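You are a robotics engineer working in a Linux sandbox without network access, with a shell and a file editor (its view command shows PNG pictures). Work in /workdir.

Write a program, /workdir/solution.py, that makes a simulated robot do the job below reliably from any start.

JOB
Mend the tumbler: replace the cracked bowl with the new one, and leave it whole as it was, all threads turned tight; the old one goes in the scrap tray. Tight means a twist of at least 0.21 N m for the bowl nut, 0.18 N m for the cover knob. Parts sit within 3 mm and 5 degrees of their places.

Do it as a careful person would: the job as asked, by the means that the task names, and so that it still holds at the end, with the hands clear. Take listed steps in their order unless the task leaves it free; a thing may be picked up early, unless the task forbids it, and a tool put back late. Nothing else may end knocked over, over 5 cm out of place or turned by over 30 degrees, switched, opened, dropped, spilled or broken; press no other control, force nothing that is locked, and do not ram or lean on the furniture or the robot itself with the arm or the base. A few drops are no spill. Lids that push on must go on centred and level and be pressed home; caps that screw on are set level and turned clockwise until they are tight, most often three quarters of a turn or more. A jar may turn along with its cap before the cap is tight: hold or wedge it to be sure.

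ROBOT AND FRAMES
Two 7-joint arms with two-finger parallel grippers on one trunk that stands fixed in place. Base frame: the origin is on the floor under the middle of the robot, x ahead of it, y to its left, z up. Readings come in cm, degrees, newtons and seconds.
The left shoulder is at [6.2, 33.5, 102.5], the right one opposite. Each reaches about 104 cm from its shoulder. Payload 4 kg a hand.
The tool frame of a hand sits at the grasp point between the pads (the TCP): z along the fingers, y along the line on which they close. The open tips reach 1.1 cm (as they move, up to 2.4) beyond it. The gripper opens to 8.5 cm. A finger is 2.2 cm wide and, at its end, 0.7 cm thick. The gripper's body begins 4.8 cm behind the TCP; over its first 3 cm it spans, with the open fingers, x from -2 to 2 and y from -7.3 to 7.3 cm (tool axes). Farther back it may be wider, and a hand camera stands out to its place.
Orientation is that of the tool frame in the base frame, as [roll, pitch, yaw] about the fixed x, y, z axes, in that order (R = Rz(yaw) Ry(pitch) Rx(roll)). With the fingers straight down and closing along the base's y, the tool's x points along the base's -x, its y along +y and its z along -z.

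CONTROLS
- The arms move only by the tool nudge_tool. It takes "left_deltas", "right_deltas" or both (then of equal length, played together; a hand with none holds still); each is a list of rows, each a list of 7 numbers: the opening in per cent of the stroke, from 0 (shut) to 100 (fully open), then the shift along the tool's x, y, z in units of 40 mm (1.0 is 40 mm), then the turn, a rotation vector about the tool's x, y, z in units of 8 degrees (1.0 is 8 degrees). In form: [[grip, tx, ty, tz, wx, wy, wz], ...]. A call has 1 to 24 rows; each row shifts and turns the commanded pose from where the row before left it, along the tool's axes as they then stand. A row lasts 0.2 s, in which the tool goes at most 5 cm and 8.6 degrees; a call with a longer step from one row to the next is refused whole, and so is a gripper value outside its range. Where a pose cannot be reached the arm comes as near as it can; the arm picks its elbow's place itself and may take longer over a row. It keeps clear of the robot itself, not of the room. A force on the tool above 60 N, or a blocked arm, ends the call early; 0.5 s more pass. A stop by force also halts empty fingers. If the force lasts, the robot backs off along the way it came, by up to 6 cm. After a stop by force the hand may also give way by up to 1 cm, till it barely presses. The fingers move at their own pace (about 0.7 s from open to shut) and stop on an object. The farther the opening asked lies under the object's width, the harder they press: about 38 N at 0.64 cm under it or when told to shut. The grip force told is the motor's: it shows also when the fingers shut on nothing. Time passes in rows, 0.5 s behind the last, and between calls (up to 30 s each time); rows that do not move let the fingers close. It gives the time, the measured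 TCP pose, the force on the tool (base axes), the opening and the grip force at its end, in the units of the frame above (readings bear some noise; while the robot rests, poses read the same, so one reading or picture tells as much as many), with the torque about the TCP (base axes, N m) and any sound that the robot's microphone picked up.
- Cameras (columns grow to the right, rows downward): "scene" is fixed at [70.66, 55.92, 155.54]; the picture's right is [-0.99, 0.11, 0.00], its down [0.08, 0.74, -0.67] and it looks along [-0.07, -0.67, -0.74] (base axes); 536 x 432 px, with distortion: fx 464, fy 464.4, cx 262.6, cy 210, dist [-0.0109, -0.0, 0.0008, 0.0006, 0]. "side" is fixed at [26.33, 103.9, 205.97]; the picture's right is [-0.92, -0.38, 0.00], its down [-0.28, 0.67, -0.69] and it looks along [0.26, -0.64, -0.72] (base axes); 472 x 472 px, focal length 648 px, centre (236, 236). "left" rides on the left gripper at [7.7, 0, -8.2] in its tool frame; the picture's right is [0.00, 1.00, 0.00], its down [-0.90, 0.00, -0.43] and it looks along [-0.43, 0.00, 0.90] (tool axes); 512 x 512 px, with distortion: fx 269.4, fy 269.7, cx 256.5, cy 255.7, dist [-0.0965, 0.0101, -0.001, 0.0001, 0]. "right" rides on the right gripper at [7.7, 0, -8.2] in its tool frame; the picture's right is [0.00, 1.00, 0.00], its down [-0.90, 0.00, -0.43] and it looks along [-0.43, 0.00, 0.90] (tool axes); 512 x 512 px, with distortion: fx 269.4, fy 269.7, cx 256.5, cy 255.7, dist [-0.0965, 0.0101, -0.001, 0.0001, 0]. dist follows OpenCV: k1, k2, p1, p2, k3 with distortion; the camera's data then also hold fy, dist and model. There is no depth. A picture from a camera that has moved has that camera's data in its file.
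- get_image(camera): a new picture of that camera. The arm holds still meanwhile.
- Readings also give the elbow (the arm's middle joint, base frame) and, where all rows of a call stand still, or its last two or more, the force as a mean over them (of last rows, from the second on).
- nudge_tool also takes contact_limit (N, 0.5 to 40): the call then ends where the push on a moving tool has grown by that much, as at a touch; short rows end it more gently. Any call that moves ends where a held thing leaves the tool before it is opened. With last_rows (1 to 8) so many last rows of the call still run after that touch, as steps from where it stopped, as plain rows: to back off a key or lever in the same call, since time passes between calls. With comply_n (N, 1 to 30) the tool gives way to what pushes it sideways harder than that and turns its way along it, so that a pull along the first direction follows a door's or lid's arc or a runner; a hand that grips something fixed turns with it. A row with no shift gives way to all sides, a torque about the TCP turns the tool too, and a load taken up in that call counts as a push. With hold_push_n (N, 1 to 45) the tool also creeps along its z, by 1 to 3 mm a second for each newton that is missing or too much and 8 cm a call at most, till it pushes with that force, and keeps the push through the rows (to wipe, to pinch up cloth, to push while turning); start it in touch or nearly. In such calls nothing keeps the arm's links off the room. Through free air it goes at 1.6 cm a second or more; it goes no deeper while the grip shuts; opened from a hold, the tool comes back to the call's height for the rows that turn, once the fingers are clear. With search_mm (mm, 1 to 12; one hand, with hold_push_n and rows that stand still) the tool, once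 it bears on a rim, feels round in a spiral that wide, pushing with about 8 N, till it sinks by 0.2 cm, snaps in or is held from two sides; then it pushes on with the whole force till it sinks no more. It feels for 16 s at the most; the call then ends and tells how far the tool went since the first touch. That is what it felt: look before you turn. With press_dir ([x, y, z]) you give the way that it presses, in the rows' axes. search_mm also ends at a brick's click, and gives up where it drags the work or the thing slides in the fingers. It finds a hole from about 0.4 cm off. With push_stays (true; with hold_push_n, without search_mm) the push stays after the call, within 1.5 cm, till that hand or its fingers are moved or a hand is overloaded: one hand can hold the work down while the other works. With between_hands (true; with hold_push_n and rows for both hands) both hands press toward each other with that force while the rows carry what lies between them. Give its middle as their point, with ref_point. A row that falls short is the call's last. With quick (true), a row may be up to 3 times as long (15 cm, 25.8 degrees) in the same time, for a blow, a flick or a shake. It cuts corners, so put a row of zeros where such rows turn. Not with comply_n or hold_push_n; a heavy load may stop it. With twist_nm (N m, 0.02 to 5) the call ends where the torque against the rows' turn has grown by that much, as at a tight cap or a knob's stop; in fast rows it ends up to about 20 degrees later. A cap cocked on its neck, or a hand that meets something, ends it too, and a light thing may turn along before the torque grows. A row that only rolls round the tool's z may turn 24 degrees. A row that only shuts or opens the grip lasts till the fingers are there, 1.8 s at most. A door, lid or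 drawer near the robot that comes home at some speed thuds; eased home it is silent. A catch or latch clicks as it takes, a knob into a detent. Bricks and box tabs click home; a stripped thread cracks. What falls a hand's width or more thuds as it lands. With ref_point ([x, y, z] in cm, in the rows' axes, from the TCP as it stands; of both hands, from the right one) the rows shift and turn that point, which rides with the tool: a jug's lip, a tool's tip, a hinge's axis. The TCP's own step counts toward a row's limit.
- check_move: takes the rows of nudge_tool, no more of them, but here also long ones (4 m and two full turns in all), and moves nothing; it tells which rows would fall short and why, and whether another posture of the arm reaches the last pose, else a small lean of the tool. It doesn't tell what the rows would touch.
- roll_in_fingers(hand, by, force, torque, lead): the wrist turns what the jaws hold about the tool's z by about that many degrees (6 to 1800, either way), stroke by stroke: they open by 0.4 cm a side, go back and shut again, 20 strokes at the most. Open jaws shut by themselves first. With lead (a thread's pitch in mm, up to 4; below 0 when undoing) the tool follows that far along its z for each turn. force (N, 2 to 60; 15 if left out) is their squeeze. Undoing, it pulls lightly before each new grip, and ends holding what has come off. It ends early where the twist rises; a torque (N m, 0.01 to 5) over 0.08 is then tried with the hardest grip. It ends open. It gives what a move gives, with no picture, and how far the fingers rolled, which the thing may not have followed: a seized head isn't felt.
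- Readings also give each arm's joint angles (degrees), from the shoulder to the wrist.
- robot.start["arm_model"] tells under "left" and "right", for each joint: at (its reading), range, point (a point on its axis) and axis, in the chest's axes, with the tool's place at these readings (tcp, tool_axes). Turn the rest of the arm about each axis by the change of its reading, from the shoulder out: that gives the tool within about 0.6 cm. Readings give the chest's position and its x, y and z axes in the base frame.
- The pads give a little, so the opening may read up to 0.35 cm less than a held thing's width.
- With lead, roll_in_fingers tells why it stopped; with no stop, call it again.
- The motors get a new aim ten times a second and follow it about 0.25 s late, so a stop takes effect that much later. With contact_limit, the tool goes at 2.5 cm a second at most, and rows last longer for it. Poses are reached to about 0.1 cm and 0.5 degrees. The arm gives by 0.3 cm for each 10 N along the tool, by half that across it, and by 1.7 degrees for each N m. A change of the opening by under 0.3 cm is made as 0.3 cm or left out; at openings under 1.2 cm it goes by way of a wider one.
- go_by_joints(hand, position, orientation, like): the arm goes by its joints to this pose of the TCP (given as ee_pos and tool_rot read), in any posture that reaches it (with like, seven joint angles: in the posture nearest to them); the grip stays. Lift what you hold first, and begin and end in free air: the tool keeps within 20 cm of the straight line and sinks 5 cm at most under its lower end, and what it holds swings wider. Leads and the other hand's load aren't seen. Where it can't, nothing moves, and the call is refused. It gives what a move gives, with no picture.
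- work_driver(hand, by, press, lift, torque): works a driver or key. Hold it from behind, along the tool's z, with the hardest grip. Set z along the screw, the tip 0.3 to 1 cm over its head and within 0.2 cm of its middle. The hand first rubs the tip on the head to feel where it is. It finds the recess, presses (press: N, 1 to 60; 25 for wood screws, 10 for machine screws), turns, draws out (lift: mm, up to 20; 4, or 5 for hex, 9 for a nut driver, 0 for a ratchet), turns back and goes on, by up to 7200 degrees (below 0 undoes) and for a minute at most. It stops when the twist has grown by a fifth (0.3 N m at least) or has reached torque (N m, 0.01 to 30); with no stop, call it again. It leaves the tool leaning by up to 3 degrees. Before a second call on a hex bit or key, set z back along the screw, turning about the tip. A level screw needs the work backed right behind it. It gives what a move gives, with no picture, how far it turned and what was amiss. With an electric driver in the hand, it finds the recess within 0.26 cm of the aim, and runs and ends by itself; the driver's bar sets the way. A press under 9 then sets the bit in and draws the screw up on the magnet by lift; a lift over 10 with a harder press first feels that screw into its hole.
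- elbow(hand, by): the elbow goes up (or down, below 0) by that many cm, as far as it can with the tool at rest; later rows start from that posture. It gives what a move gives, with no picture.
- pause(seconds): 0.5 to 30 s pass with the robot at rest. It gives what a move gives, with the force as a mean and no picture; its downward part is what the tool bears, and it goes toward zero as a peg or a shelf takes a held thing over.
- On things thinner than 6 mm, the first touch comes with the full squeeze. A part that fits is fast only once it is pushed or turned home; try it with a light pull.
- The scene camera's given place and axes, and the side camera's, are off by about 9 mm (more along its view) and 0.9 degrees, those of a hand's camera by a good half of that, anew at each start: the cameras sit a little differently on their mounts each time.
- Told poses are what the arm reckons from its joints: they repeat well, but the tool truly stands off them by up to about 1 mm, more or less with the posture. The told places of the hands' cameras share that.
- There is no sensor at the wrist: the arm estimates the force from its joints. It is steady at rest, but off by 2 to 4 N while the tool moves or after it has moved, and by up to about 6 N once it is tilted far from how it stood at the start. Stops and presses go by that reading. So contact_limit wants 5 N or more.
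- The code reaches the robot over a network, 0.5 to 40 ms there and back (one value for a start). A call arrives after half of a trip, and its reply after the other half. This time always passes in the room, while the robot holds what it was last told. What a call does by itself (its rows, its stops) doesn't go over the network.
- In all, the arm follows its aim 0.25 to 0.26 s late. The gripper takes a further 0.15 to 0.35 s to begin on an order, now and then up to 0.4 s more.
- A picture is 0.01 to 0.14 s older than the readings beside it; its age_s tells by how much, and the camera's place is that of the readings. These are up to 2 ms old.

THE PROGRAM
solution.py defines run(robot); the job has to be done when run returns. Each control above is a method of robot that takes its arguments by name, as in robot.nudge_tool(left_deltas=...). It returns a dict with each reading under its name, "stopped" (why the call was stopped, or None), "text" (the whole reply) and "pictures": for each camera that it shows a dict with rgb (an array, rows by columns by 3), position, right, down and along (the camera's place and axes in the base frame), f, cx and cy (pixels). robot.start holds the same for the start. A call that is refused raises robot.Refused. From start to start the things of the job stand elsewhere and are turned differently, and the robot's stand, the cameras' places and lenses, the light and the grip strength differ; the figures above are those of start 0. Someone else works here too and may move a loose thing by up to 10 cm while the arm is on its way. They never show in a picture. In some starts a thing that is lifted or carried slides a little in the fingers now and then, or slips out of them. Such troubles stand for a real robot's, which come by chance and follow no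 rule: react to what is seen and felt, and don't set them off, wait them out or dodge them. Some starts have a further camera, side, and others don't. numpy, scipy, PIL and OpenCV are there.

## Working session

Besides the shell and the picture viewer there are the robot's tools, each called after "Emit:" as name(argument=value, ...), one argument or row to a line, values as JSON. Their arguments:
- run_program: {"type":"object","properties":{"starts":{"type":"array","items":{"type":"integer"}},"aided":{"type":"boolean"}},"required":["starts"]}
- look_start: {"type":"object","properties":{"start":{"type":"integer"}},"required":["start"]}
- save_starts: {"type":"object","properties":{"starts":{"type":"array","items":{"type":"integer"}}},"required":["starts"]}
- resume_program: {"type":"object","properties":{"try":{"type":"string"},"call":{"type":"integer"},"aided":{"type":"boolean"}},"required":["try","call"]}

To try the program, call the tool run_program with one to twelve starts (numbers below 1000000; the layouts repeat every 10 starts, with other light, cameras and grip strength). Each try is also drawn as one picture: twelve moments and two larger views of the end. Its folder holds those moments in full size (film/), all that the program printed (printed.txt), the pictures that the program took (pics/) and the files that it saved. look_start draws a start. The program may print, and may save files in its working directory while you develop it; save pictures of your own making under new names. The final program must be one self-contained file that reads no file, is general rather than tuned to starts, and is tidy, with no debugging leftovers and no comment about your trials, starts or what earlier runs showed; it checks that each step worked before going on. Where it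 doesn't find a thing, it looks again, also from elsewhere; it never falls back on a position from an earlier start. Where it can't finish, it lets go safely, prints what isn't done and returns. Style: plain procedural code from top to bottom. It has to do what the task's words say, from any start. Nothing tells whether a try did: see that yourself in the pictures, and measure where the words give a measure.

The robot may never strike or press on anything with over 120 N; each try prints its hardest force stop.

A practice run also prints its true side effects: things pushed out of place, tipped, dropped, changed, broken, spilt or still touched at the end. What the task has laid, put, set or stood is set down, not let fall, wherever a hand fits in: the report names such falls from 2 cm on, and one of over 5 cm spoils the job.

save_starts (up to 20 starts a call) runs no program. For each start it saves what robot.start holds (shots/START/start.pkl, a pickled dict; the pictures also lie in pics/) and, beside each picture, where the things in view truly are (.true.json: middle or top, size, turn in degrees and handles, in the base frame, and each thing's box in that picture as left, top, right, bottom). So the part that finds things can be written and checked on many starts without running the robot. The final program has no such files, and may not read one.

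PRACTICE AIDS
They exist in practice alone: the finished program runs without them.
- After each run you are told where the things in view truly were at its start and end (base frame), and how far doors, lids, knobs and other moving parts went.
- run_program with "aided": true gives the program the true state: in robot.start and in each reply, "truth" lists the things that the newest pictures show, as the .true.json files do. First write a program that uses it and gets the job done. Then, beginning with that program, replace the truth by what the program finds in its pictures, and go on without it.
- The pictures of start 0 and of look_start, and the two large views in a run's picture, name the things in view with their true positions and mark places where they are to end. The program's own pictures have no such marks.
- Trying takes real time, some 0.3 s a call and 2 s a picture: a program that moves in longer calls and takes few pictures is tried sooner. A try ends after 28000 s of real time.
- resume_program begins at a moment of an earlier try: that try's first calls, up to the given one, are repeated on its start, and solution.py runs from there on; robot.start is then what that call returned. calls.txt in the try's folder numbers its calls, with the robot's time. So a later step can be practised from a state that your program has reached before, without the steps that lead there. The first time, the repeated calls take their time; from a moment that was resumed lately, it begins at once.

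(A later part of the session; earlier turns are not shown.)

View /workdir/v/m_scene.png

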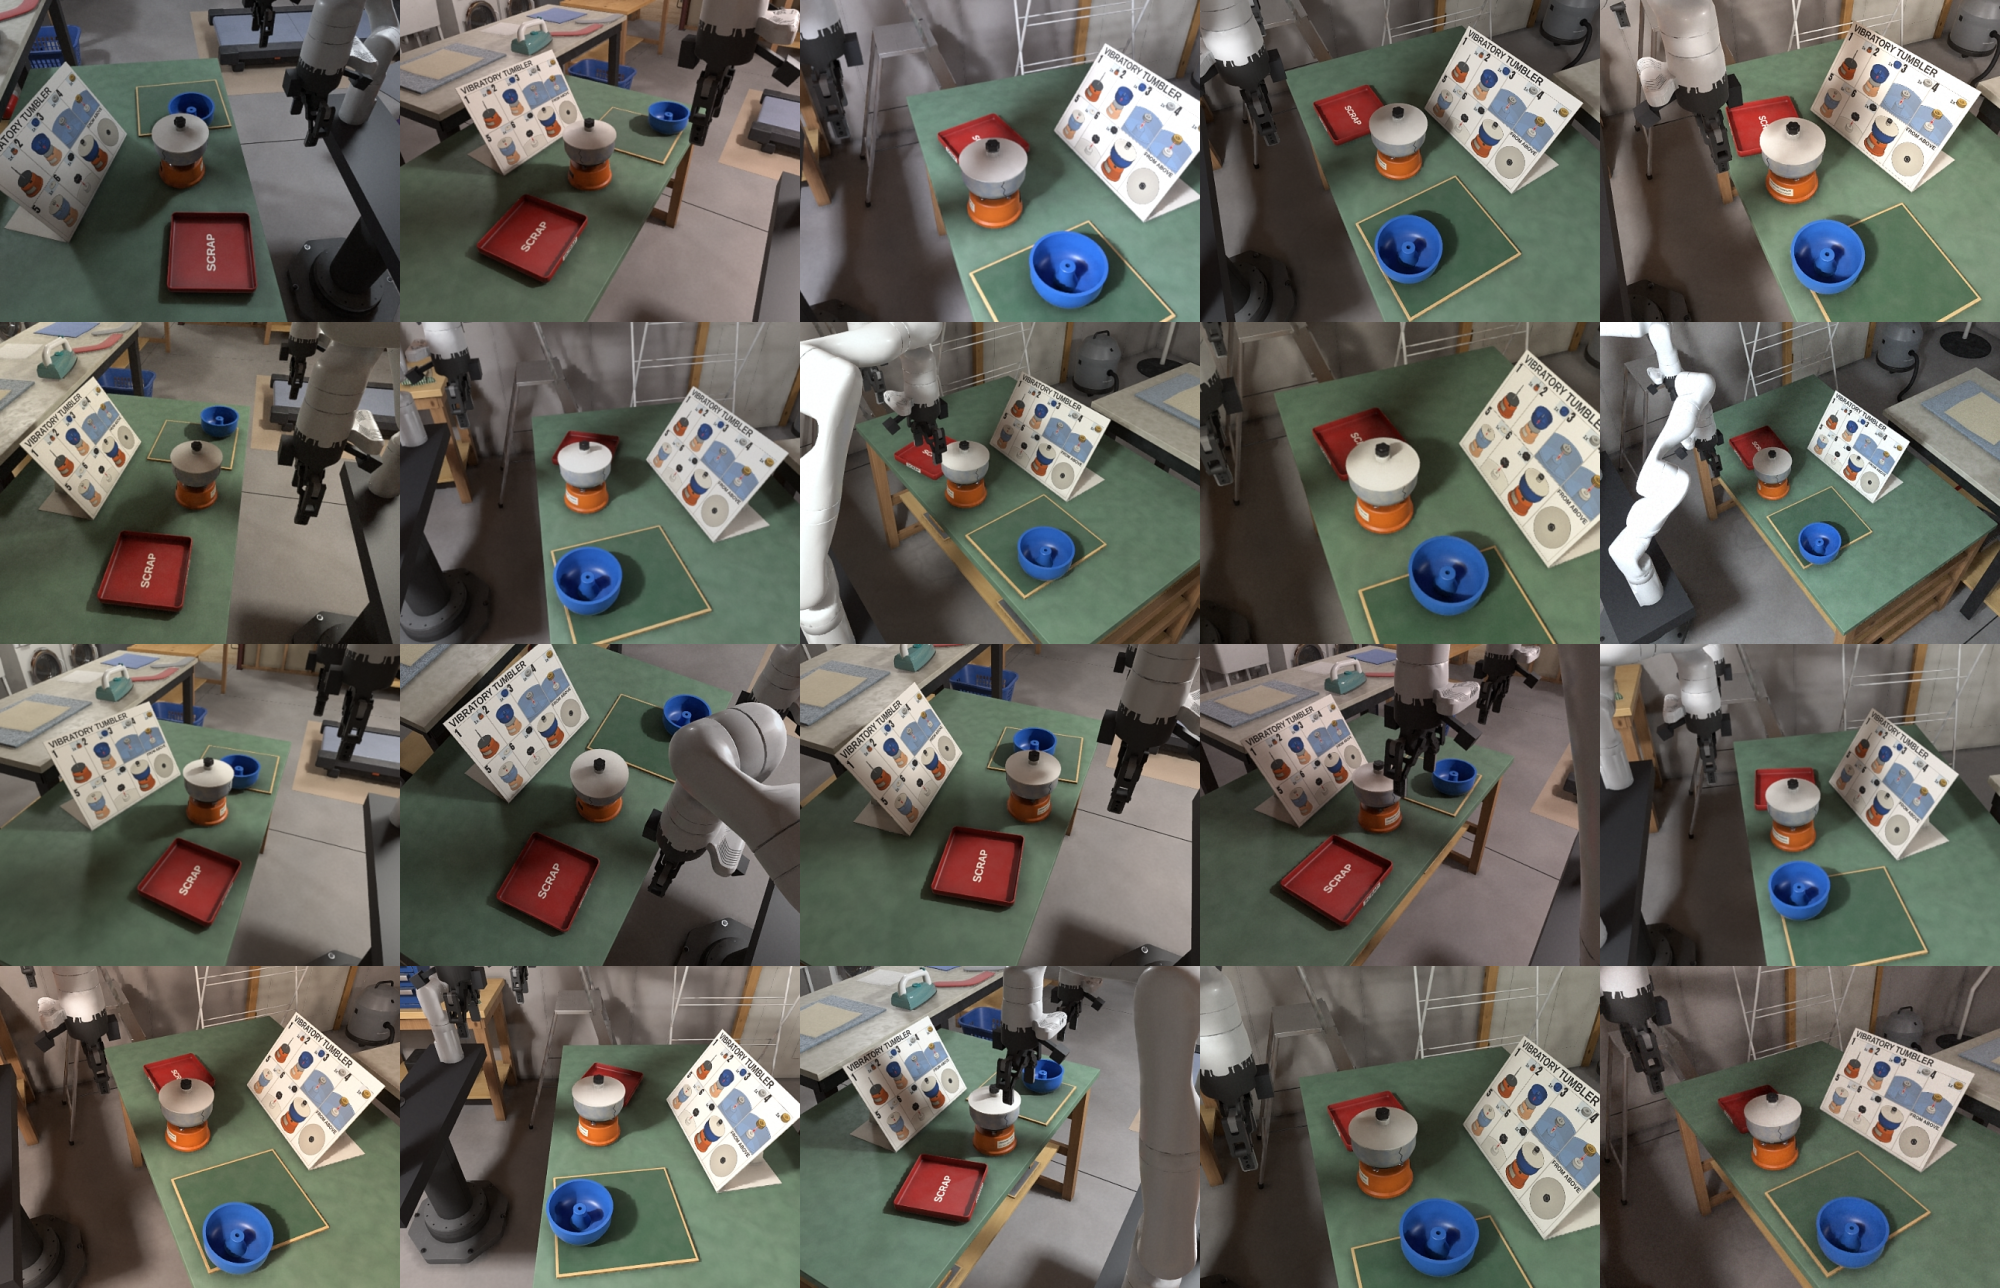

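View /workdir/v/m_right.png

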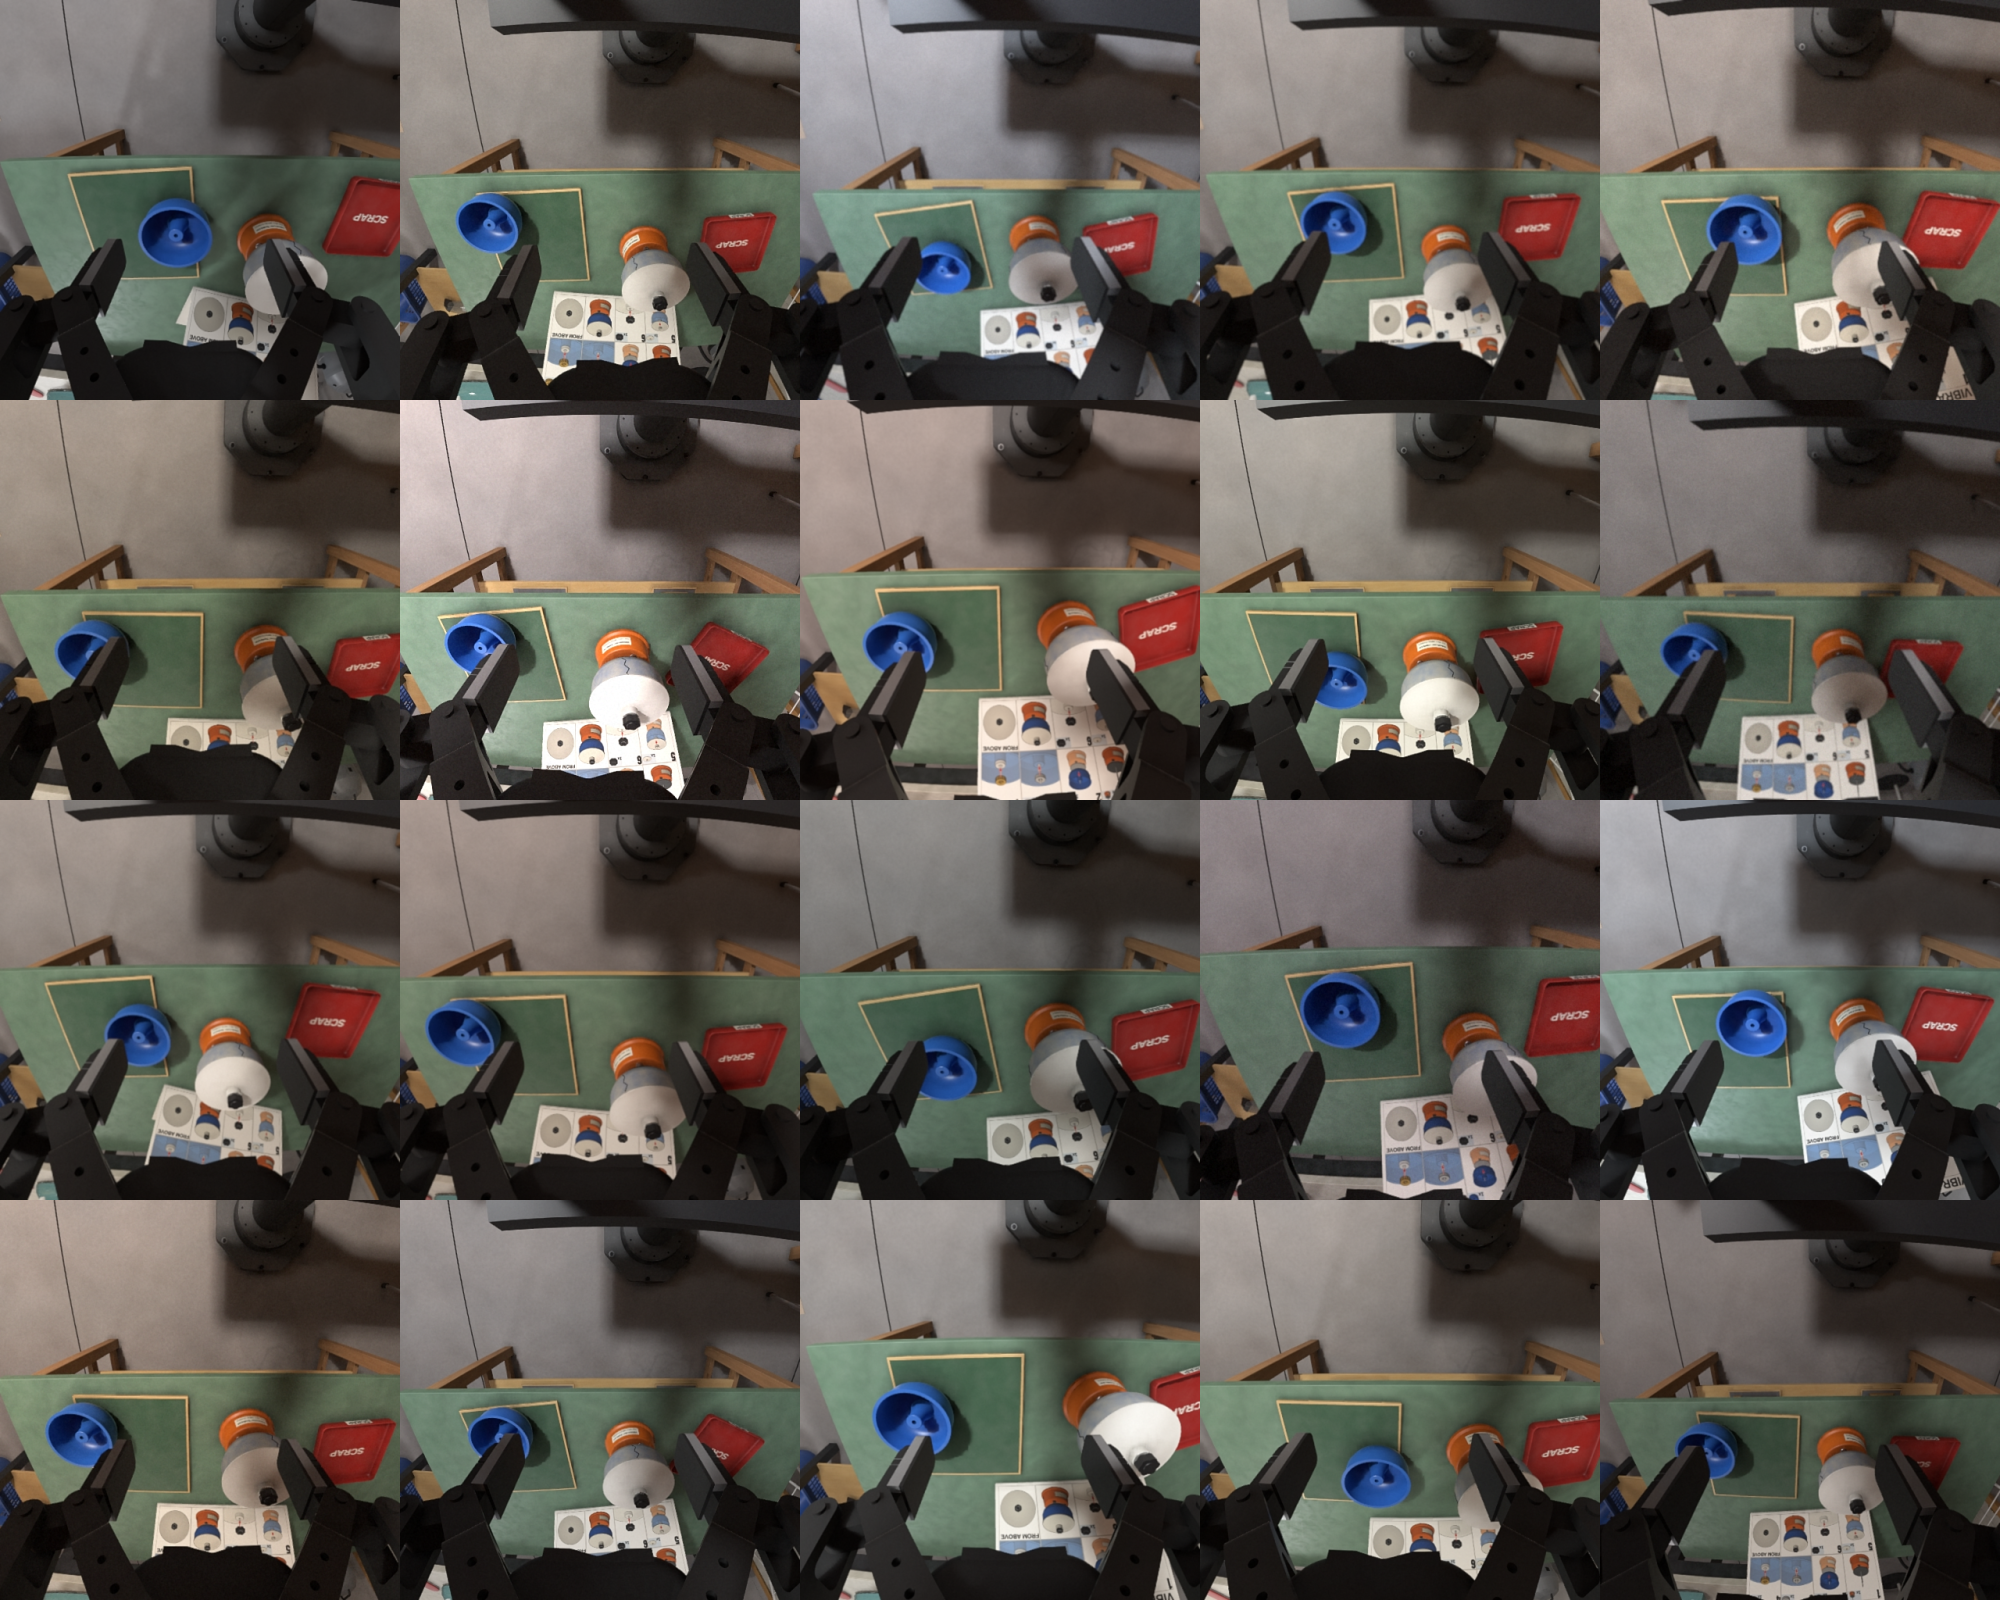

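```bash
cd /workdir; python3 -c "
import cv2,numpy as np
im=cv2.imread('shots/18/pics/000_scene.png')
cv2.imwrite('v/a.png',cv2.resize(im,None,fx=3,fy=3,interpolation=cv2.INTER_CUBIC))
im=cv2.imread('shots/4/pics/000_scene.png')
cv2.imwrite('v/b.png',cv2.resize(im[20:270,290:536],None,fx=5,fy=5,interpolation=cv2.INTER_CUBIC))
"; python3 -c "
import pickle,numpy as np
from scipy.spatial.transform import Rotation as Ro
np.set_printoptions(precision=3,suppress=True)
for i in range(20):
    s=pickle.load(open(f'/workdir/shots/{i}/start.pkl','rb'))
    for h in ['right','left']:
        p=s['pictures'][h]
        R=Ro.from_euler('xyz',s[h+'_tool_rot'],degrees=True).as_matrix()
        print(i,h,R.T@(p['position']-s[h+'_ee_pos']),R.T@p['along'],R.T@p['right'],p['f'],p['cx'],p['cy'])
"
```

```text
0 right [ 7.7  -0.07 -8.24] [-0.429  0.001  0.903] [ 0.001  1.    -0.001] 269.4 256.5 255.7
0 left [ 7.79 -0.03 -8.19] [-0.428  0.     0.904] [0. 1. 0.] 269.4 256.5 255.7
1 right [ 7.736 -0.026 -8.234] [-0.428 -0.001  0.904] [0.001 1.    0.002] 269.4 256.5 255.7
1 left [ 7.73   0.043 -8.18 ] [-0.429 -0.001  0.903] [0.001 1.    0.001] 269.4 256.5 255.7
2 right [ 7.676  0.023 -8.253] [-0.43   0.001  0.903] [-0.     1.    -0.001] 269.4 256.5 255.7
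2 left [ 7.664 -0.047 -8.187] [-0.432  0.     0.902] [-0.001  1.    -0.   ] 269.4 256.5 255.7
3 right [ 7.665 -0.049 -8.263] [-0.43  -0.001  0.903] [0.001 1.    0.002] 269.4 256.5 255.7
3 left [ 7.77  -0.041 -8.19 ] [-0.429 -0.001  0.903] [0.001 1.    0.001] 269.4 256.5 255.7
4 right [ 7.64  -0.022 -8.23 ] [-0.431 -0.001  0.902] [-0.     1.     0.001] 269.4 256.5 255.7
4 left [ 7.69  -0.067 -8.2  ] [-0.43  -0.002  0.903] [-0.     1.     0.002] 269.4 256.5 255.7
5 right [ 7.75   0.014 -8.27 ] [-0.43   0.     0.903] [ 0.  1. -0.] 269.4 256.5 255.7
5 left [ 7.75   0.106 -8.2  ] [-0.43   0.001  0.903] [ 0.001  1.    -0.001] 269.4 256.5 255.7
6 right [ 7.74  -0.016 -8.26 ] [-0.431 -0.001  0.902] [-0.     1.     0.001] 269.4 256.5 255.7
6 left [ 7.74   0.082 -8.19 ] [-0.431 -0.     0.902] [0.    1.    0.001] 269.4 256.5 255.7
7 right [ 7.73   0.013 -8.19 ] [-0.43  -0.001  0.903] [-0.001  1.     0.   ] 269.4 256.5 255.7
7 left [ 7.67  0.08 -8.18] [-0.43   0.     0.903] [-0.001  1.    -0.001] 269.4 256.5 255.7
8 right [ 7.67  0.05 -8.24] [-0.431  0.002  0.902] [ 0.001  1.    -0.002] 269.4 256.5 255.7
8 left [ 7.6   0.03 -8.2 ] [-0.431  0.002  0.902] [ 0.001  1.    -0.002] 269.4 256.5 255.7
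9 right [ 7.7   -0.066 -8.24 ] [-0.431 -0.     0.902] [-0.002  1.    -0.001] 269.4 256.5 255.7
9 left [ 7.766 -0.    -8.194] [-0.431  0.001  0.902] [-0.002  1.    -0.002] 269.4 256.5 255.7
10 right [ 7.736 -0.04  -8.264] [-0.429 -0.     0.903] [-0.001  1.    -0.   ] 269.4 256.5 255.7
10 left [ 7.77   0.076 -8.2  ] [-0.43   0.     0.903] [-0.  1. -0.] 269.4 256.5 255.7
11 right [ 7.746  0.01  -8.244] [-0.429  0.002  0.903] [-0.     1.    -0.003] 269.4 256.5 255.7
11 left [ 7.674  0.099 -8.207] [-0.429  0.002  0.903] [-0.002  1.    -0.003] 269.4 256.5 255.7
12 right [ 7.72  -0.046 -8.27 ] [-0.432 -0.002  0.902] [-0.002  1.     0.001] 269.4 256.5 255.7
12 left [ 7.831  0.014 -8.197] [-0.431 -0.001  0.902] [-0.001  1.     0.001] 269.4 256.5 255.7
13 right [ 7.72 -0.02 -8.21] [-0.431  0.002  0.902] [ 0.     1.    -0.002] 269.4 256.5 255.7
13 left [ 7.754  0.074 -8.166] [-0.431  0.001  0.902] [-0.001  1.    -0.002] 269.4 256.5 255.7
14 right [ 7.706  0.054 -8.253] [-0.429 -0.     0.903] [-0.001  1.    -0.   ] 269.4 256.5 255.7
14 left [ 7.576  0.06  -8.223] [-0.429 -0.     0.903] [-0.001  1.    -0.   ] 269.4 256.5 255.7
15 right [ 7.686  0.044 -8.213] [-0.43  -0.     0.903] [0.001 1.    0.001] 269.4 256.5 255.7
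15 left [ 7.624 -0.016 -8.177] [-0.43   0.001  0.903] [0.002 1.    0.   ] 269.4 256.5 255.7
16 right [ 7.696  0.034 -8.253] [-0.429 -0.001  0.903] [-0.     1.     0.001] 269.4 256.5 255.7
16 left [ 7.59   0.003 -8.18 ] [-0.429 -0.001  0.903] [-0.002  1.     0.001] 269.4 256.5 255.7
17 right [ 7.64 -0.01 -8.24] [-0.43  -0.002  0.903] [-0.     1.     0.002] 269.4 256.5 255.7
17 left [ 7.581 -0.104 -7.93 ] [-0.43  -0.001  0.903] [-0.     1.     0.002] 269.4 256.5 255.7
18 right [ 7.664 -0.021 -8.227] [-0.431 -0.     0.902] [0.001 1.    0.001] 269.4 256.5 255.7
18 left [ 7.73 -0.06 -8.18] [-0.431  0.     0.902] [0. 1. 0.] 269.4 256.5 255.7
19 right [ 7.676 -0.04  -8.253] [-0.43   0.     0.903] [0.001 1.    0.   ] 269.4 256.5 255.7
19 left [ 7.74  -0.066 -8.17 ] [-0.43  -0.     0.903] [0. 1. 0.] 269.4 256.5 255.7
```

View /workdir/v/a.png

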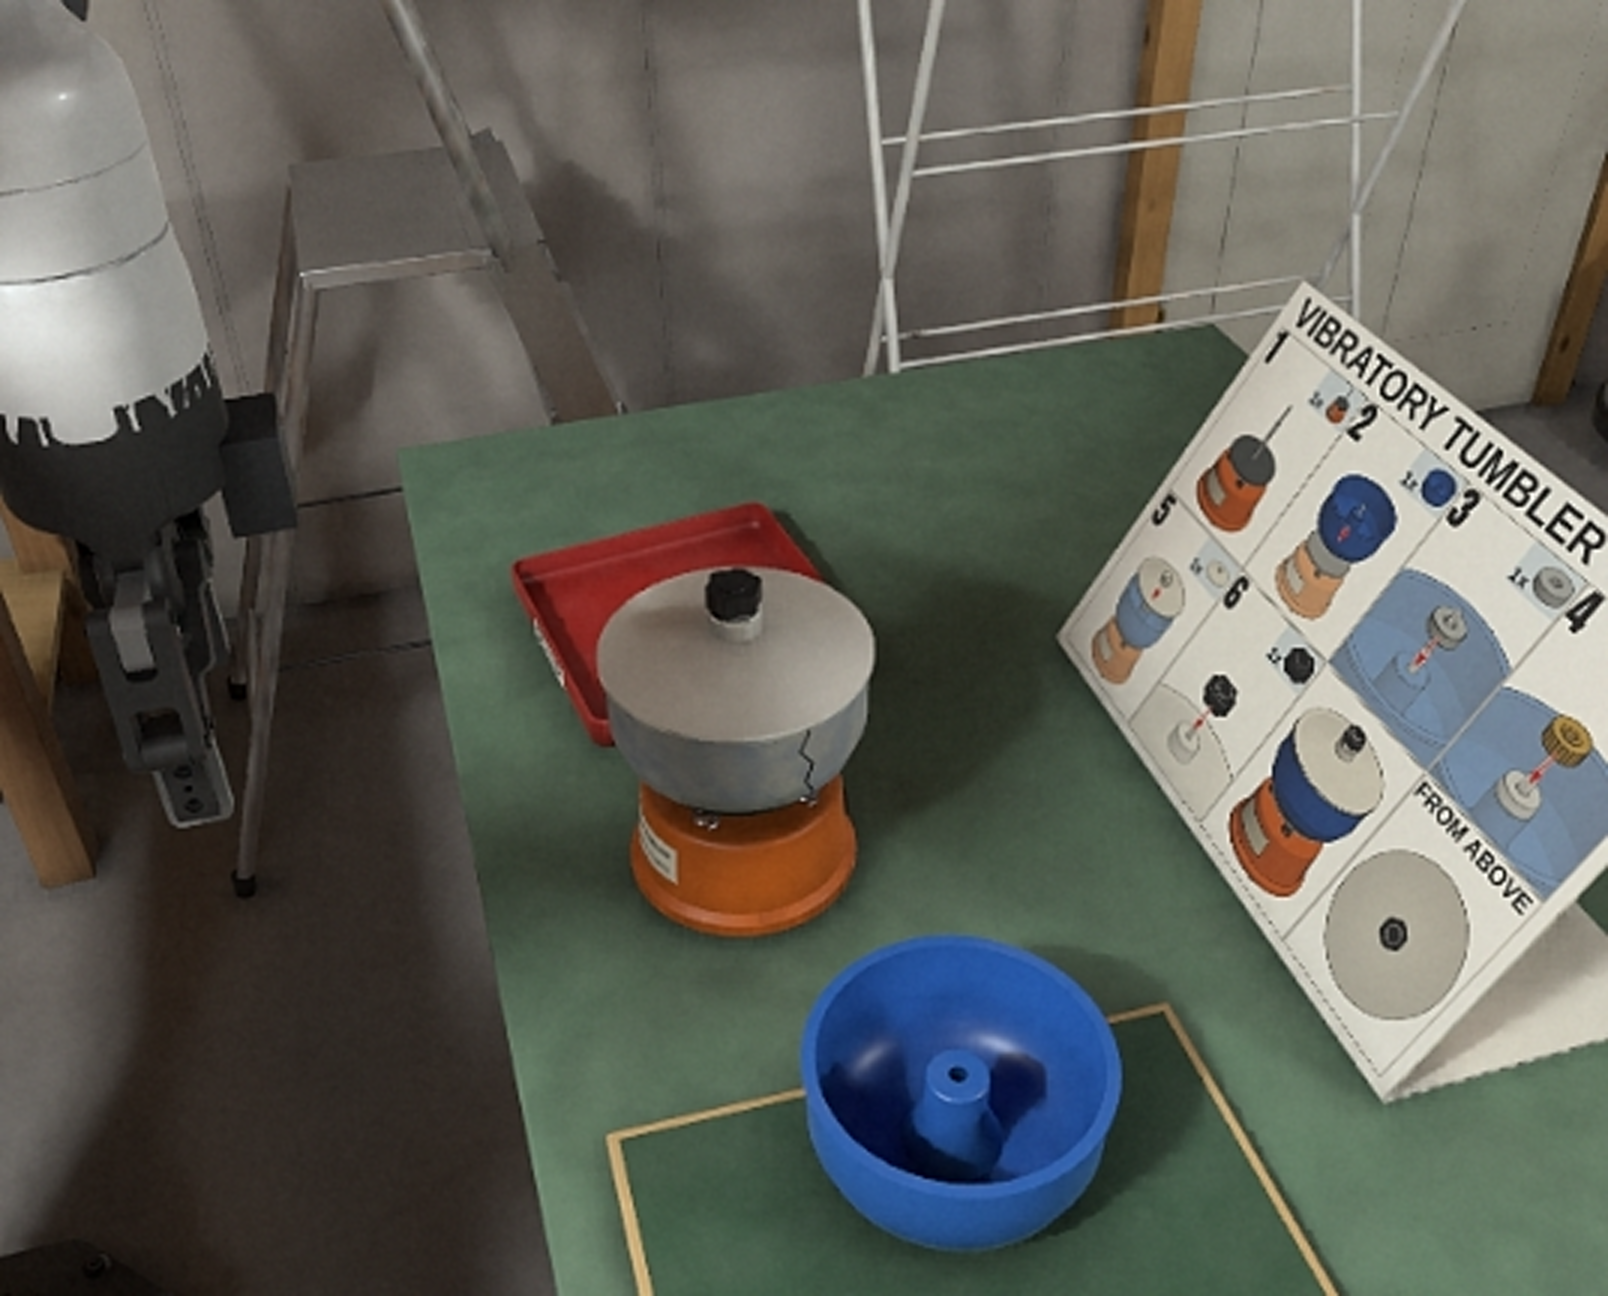

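View /workdir/v/b.png

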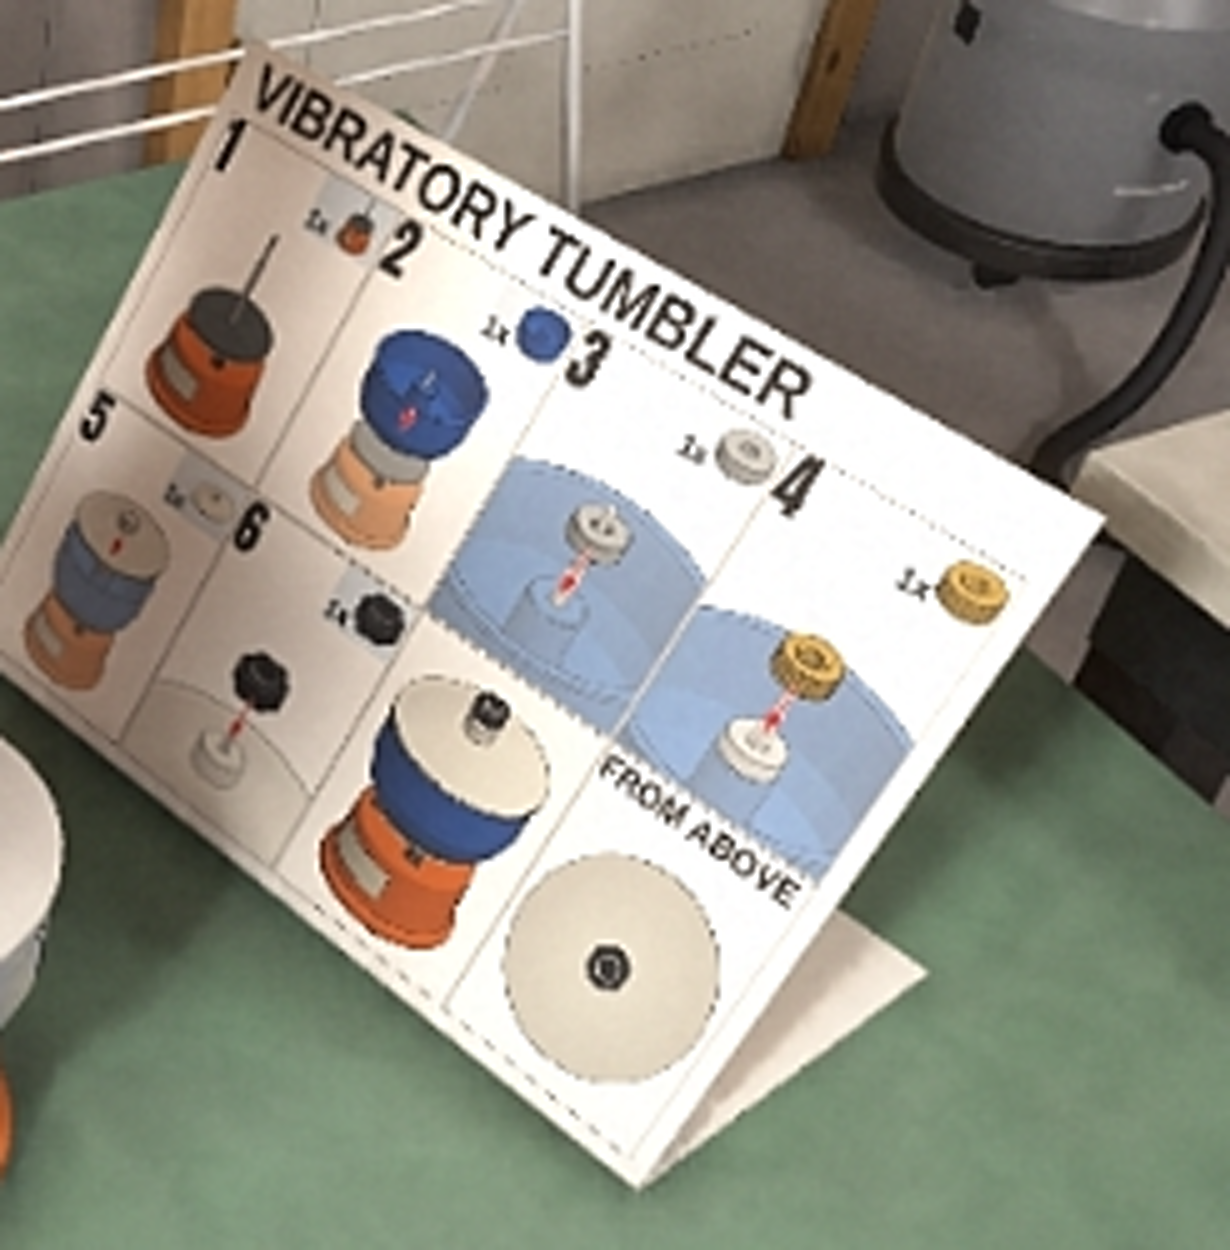

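```bash
cd /workdir; mkdir -p dev; cat > dev/base.py <<'EOF'
import numpy as np, cv2, json, pickle
from scipy.spatial.transform import Rotation as Rot
np.set_printoptions(precision=3, suppress=True, linewidth=200)
S = {}

def upd(r, show=False):
    S['r'] = r
    if show:
        print(r['text'])
    return r

def pose(h):
    r = S['r']
    return np.array(r[h + '_ee_pos'], float), Rot.from_euler('xyz', r[h + '_tool_rot'], degrees=True).as_matrix()

def down(yaw=180.0, pitch=0.0):
    return Rot.from_euler('xyz', [180, pitch, yaw], degrees=True).as_matrix()

def rows_to(p0, R0, p1, R1, grip, step=4.0, turn=8.0):
    w = Rot.from_matrix(R0.T @ R1).as_rotvec()
    n = max(1, int(np.ceil(np.linalg.norm(p1 - p0) / step)), int(np.ceil(np.degrees(np.linalg.norm(w)) / turn)))
    rows = []
    for i in range(n):
        R = R0 @ Rot.from_rotvec(w * i / n).as_matrix()
        rows.append([grip] + list(R.T @ (p1 - p0) / n / 4.0) + list(np.degrees(w) / n / 8.0))
    return [[float(v) for v in r] for r in rows]

def brief(tag, h):
    r = S['r']
    print(tag, 't', r['time_s'], 'p', r[h + '_ee_pos'], 'r', r[h + '_tool_rot'], 'F', r[h + '_wrist_force'], 'T', r[h + '_wrist_torque'], 'w', r[h + '_width'], 'g', r[h + '_grasp_force'], 'j', r[h+'_joint angles'], 'stop', r['stopped'])

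def move(h, p=None, R=None, grip=None, step=4.0, turn=8.0, **kw):
    p0, R0 = pose(h)
    p = p0 if p is None else np.array(p, float)
    R = R0 if R is None else R
    if grip is not None:
        S['grip' + h] = grip
    rows = rows_to(p0, R0, p, R, S.get('grip' + h, 100), step, turn)
    for i in range(0, len(rows), 24):
        r = upd(S['robot'].nudge_tool(**{h + '_deltas': rows[i:i + 24]}, **kw))
        if r['stopped']:
            break
    brief('move->%s' % p, h)
    return r

def grip(h, g):
    S['grip' + h] = g
    r = upd(S['robot'].nudge_tool(**{h + '_deltas': [[g, 0, 0, 0, 0, 0, 0]]}))
    brief('grip %s' % g, h)
    return r

def pic(cam):
    r = S['robot'].get_image(camera=cam)
    S['lastpic'] = r
    return r['pictures'][cam]

def truth(r=None):
    r = r or S['lastpic']
    t = r.get('truth')
    if isinstance(t, dict):
        t = t.get('things', t)
    return t

def thing(name, r=None):
    for x in truth(r):
        if x['name'] == name and 'centre' in x:
            return x

def begin(robot):
    S['robot'] = robot
    S['r'] = robot.start
    S['lastpic'] = robot.start
EOF
cat > dev/e1.py <<'EOF'
def run(robot):
    begin(robot)
    print(robot.start.keys())
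    print(robot.start['truth'])
    c = np.array(thing('cover knob')['centre'])
    h = 'right'
    r = move(h, [c[0], c[1], 108], down())
    print(r.keys()); print(r['text']); print(r.get('pictures', {}).keys())
    pic(h); print(S['lastpic'].keys()); print(S['lastpic']['text'])
    move(h, [c[0], c[1], 100], down(), grip=55)
    pic(h)
    move(h, [c[0], c[1], 95.95], down(), step=1.5)
    pic(h)
    r = grip(h, 25); print(r['text'])
    pic(h)
    for i in range(3):
        r = upd(robot.roll_in_fingers(hand=h, by=-720, force=30, lead=-1.0), True)
        pic(h); pic('scene'); print(truth())
EOF
cat dev/base.py dev/e1.py > solution.py
```

```text
(no output)
```

Emit:
run_program(
  starts=[0],
  aided=true,
)

```text
start 0: the program ran to its end; ended at 213 s after 17 calls; force stops 0; side effects: none; picture: runs/002_start0/film.png
truly, at the start (base frame, cm): vibratory tumbler base middle [68.4, -13.6, 84.3], turned -85.0 degrees; new bowl middle [63.5, -35.1, 78.4], turned -175.0 degrees; tumbler cover middle [68.4, -13.6, 91.7], turned -85.0 degrees; cover knob middle [68.4, -13.6, 94.4], turned -85.0 degrees; cracked bowl middle [68.4, -13.6, 87.0], turned -85.0 degrees; scrap tray top [63.1, 14.2, 74.4], turned -96.0 degrees; scrap tray middle [63.1, 14.2, 75.3], turned -96.0 degrees; tumbler parts board middle [66.6, -44.8, 74.4], turned -87.0 degrees
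truly, at the end (base frame, cm): vibratory tumbler base middle [68.4, -13.6, 84.3], turned -85.0 degrees; new bowl middle [63.5, -35.1, 78.4], turned -175.0 degrees; tumbler cover middle [68.4, -13.6, 91.7], turned -85.0 degrees; cover knob middle [68.4, -13.6, 94.8], turned 101.0 degrees; cracked bowl middle [68.4, -13.6, 87.0], turned -85.0 degrees; scrap tray top [63.1, 14.2, 74.4], turned -96.0 degrees; tumbler leaflet middle [101.8, -15.1, 87.3], turned -109.0 degrees; scrap tray middle [63.1, 14.2, 75.3], turned -96.0 degrees; tumbler parts board middle [66.6, -44.8, 74.4], turned -87.0 degrees
': 'scrap tray', 'top': [63.1, 14.2, 74.4], 'size': [20.0, 20.0], 'yaw': -96.0}, {'name': 'tumbler leaflet', 'centre': [101.8, -15.1, 87.3], 'size': [42.0, 19.3, 26.5], 'yaw': -109.0, 'tilt': 0, 'foot_top_z': [74.0, 100.5]}, {'name': 'scrap tray', 'centre': [63.1, 14.2, 75.3], 'size': [21.0, 21.0, 2.6], 'yaw': -96.0, 'tilt': 0, 'foot_top_z': [74.0, 76.6]}, {'name': 'tumbler parts board', 'centre': [66.6, -44.8, 74.4], 'size': [28.0, 32.0, 0.9], 'yaw': -87.0, 'tilt': 0, 'foot_top_z': [74.0, 74.9]}]
time_s: 212.8
left_ee_pos: [45.3, 7.73, 110.53]
left_tool_rot: [180.0, 0.0, 180.0]
left_wrist_force: [-1.4, -0.1, 1.7]
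left_mean force: [-1.4, -0.15, 1.62]
left_wrist_torque: [0.04, -0.18, 0.01]
left_width: 8.53
left_grasp_force: 0.0
left_joint angles: [17.5, 23.3, -24.8, 68.4, 9.5, 90.3, 139.5]
left_elbow: [21.79, 28.6, 141.21]
right_ee_pos: [68.46, -13.62, 96.6]
right_tool_rot: [-179.3, -0.4, -179.6]
right_wrist_force: [0.8, 0.9, -0.7]
right_mean force: [0.85, 0.99, -0.79]
right_wrist_torque: [-0.07, 0.22, 0.02]
right_width: 4.45
right_grasp_force: 0.0
right_joint angles: [11.0, 56.5, -25.4, 33.5, 21.5, 93.2, 155.8]
right_elbow: [40.4, -26.9, 125.88]
chest position: [-0.01, 0.01, 102.47]
chest axes: [[1.0, 0.0, 0.0], [0.0, 1.0, 0.0], [0.0, 0.0, 1.0]]
fingers rolled: -720.0
strokes: 5
[{'name': 'vibratory tumbler base', 'centre': [68.4, -13.6, 84.3], 'size': [14.0, 14.0, 20.6], 'yaw': -85.0, 'tilt': 0, 'foot_top_z': [74.0, 94.6]}, {'name': 'new bowl', 'centre': [63.5, -35.1, 78.4], 'size': [15.3, 15.3, 7.0], 'yaw': -175.0, 'tilt': 0, 'foot_top_z': [74.9, 81.9]}, {'name': 'tumbler cover', 'centre': [68.4, -13.6, 91.7], 'size': [15.6, 15.6, 3.6], 'yaw': -85.0, 'tilt': 0, 'foot_top_z': [89.9, 93.5]}, {'name': 'cover knob', 'centre': [68.4, -13.6, 94.8], 'size': [3.0, 3.0, 1.8], 'yaw': 101.0, 'tilt': 0, 'foot_top_z': [93.9, 95.7]}, {'name': 'cracked bowl', 'centre': [68.4, -13.6, 87.0], 'size': [15.3, 15.3, 7.0], 'yaw': -85.0, 'tilt': 0, 'foot_top_z': [83.5, 90.5]}, {'name': 'scrap tray', 'top': [63.1, 14.2, 74.4], 'size': [20.0, 20.0], 'yaw': -96.0}, {'name': 'tumbler leaflet', 'centre': [101.8, -15.1, 87.3], 'size': [42.0, 19.3, 26.5], 'yaw': -109.0, 'tilt': 0, 'foot_top_z': [74.0, 100.5]}, {'name': 'scrap tray', 'centre': [63.1, 14.2, 75.3], 'size': [21.0, 21.0, 2.6], 'yaw': -96.0, 'tilt': 0, 'foot_top_z': [74.0, 76.6]}, {'name': 'tumbler parts board', 'centre': [66.6, -44.8, 74.4], 'size':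 [28.0, 32.0, 0.9], 'yaw': -87.0, 'tilt': 0, 'foot_top_z': [74.0, 74.9]}]
```

```bash
cd /workdir; ls runs/002_start0 runs/002_start0/pics; cat runs/002_start0/calls.txt; grep -v "^\[{" runs/002_start0/printed.txt | grep -v "^left_\|^chest"
```

```text
runs/002_start0:
calls.txt
film
film.png
pics
printed.txt
solution.py

runs/002_start0/pics:
000_left.json
000_left.png
000_right.json
000_right.png
000_scene.json
000_scene.png
000_side.json
000_side.png
002_right.json
002_right.png
004_right.json
004_right.png
007_right.json
007_right.png
009_right.json
009_right.png
012_right.json
012_right.png
013_scene.json
013_scene.png
016_right.json
016_right.png
017_scene.json
017_scene.png
020_right.json
020_right.png
021_scene.json
021_scene.png
1 3.3 s nudge_tool
2 3.3 s get_image
3 4.7 s nudge_tool
4 4.8 s get_image
5 5.9 s nudge_tool
6 6.0 s get_image
7 7.8 s nudge_tool
8 7.9 s get_image
9 70.0 s roll_in_fingers
10 70.0 s get_image
11 70.0 s get_image
12 141.9 s roll_in_fingers
13 141.9 s get_image
14 142.0 s get_image
15 212.8 s roll_in_fingers
16 212.8 s get_image
17 212.8 s get_image
dict_keys(['stopped', 'text', 'time_s', 'left_ee_pos', 'left_tool_rot', 'left_wrist_force', 'left_wrist_torque', 'left_width', 'left_grasp_force', 'left_joint angles', 'left_elbow', 'right_ee_pos', 'right_tool_rot', 'right_wrist_force', 'right_wrist_torque', 'right_width', 'right_grasp_force', 'right_joint angles', 'right_elbow', 'chest position', 'chest axes', 'truth', 'pictures', 'arm_model'])
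move->[ 68.4 -13.6 108. ] t 3.3 p [67.38, -14.3, 107.89] r [179.9, 0.6, 179.9] F [0.8, 0.5, -0.1] T [-0.07, 0.17, -0.01] w 8.53 g 0.0 j [16.5, 60.4, -43.5, 2.0, 42.8, 117.5, 161.9] stop None
dict_keys(['stopped', 'text', 'time_s', 'left_ee_pos', 'left_tool_rot', 'left_wrist_force', 'left_wrist_torque', 'left_width', 'left_grasp_force', 'left_joint angles', 'left_elbow', 'right_ee_pos', 'right_tool_rot', 'right_wrist_force', 'right_wrist_torque', 'right_width', 'right_grasp_force', 'right_joint angles', 'right_elbow', 'right hand out of reach, approached as far as the arm can', "right joints allow a turn about the tool's z of", 'chest position', 'chest axes', 'truth', 'pictures'])
time_s: 3.3
right_ee_pos: [67.38, -14.3, 107.89]
right_tool_rot: [179.9, 0.6, 179.9]
right_wrist_force: [0.8, 0.5, -0.1]
right_wrist_torque: [-0.07, 0.17, -0.01]
right_width: 8.53
right_grasp_force: 0.0
right_joint angles: [16.5, 60.4, -43.5, 2.0, 42.8, 117.5, 161.9]
right_elbow: [41.09, -23.4, 123.7]
right hand out of reach, approached as far as the arm can: row 8 (row 8: joint 4, 6 at its end (1 is at the shoulder); short by 1.2 cm and 1.0 degrees)
right joints allow a turn about the tool's z of: [330.0, -10.0]
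dict_keys([])
dict_keys(['stopped', 'text', 'taken', 'truth', 'pictures'])
taken
move->[ 68.4 -13.6 100. ] t 4.7 p [68.39, -13.6, 100.02] r [-179.9, -0.1, 179.9] F [0.8, 0.7, -0.6] T [-0.18, 0.24, 0.09] w 4.73 g 0.0 j [9.3, 58.0, -40.2, 27.2, 33.9, 100.2, 153.2] stop None
move->[ 68.4  -13.6   95.95] t 5.9 p [68.38, -13.65, 95.98] r [179.7, -0.1, -179.7] F [1.7, -0.4, -0.2] T [0.11, 0.26, 0.04] w 4.73 g 0.1 j [6.6, 58.1, -40.6, 36.1, 33.3, 92.7, 151.1] stop None
grip 25 t 7.8 p [68.38, -13.66, 95.94] r [179.8, -0.1, -179.7] F [0.3, -1.9, 0.8] T [0.01, 0.23, 0.09] w 2.96 g 37.1 j [6.7, 58.1, -40.5, 36.1, 33.3, 92.7, 151.1] stop None
time_s: 7.8
right_ee_pos: [68.38, -13.66, 95.94]
right_tool_rot: [179.8, -0.1, -179.7]
right_wrist_force: [0.3, -1.9, 0.8]
right_mean force: [0.85, -0.67, 0.56]
right_wrist_torque: [0.01, 0.23, 0.09]
right_width: 2.96
right_grasp_force: 37.1
right_joint angles: [6.7, 58.1, -40.5, 36.1, 33.3, 92.7, 151.1]
right_elbow: [41.29, -29.59, 125.09]
right joints allow a turn about the tool's z of: [340.0, -30.0]
time_s: 70.0
right_ee_pos: [68.37, -13.65, 96.11]
right_tool_rot: [-179.6, -0.3, -169.4]
right_wrist_force: [1.4, 0.9, -0.9]
right_mean force: [1.49, 0.67, -0.87]
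right_wrist_torque: [-0.13, 0.28, -0.02]
right_width: 4.45
right_grasp_force: 0.0
right_joint angles: [8.9, 57.0, -32.4, 35.5, 27.0, 92.3, 163.6]
right_elbow: [40.8, -28.21, 125.72]
fingers rolled: -551.0
strokes: 5
time_s: 141.9
right_ee_pos: [68.44, -13.69, 96.24]
right_tool_rot: [179.7, -0.3, -179.4]
right_wrist_force: [1.1, 0.3, -0.9]
right_mean force: [0.99, 0.34, -0.77]
right_wrist_torque: [0.05, 0.11, 0.07]
right_width: 4.45
right_grasp_force: 0.1
right_joint angles: [9.6, 56.3, -27.9, 35.4, 22.5, 91.7, 155.3]
right_elbow: [40.41, -27.82, 126.08]
fingers rolled: -710.0
strokes: 5
time_s: 212.8
right_ee_pos: [68.46, -13.62, 96.6]
right_tool_rot: [-179.3, -0.4, -179.6]
right_wrist_force: [0.8, 0.9, -0.7]
right_mean force: [0.85, 0.99, -0.79]
right_wrist_torque: [-0.07, 0.22, 0.02]
right_width: 4.45
right_grasp_force: 0.0
right_joint angles: [11.0, 56.5, -25.4, 33.5, 21.5, 93.2, 155.8]
right_elbow: [40.4, -26.9, 125.88]
fingers rolled: -720.0
strokes: 5
```

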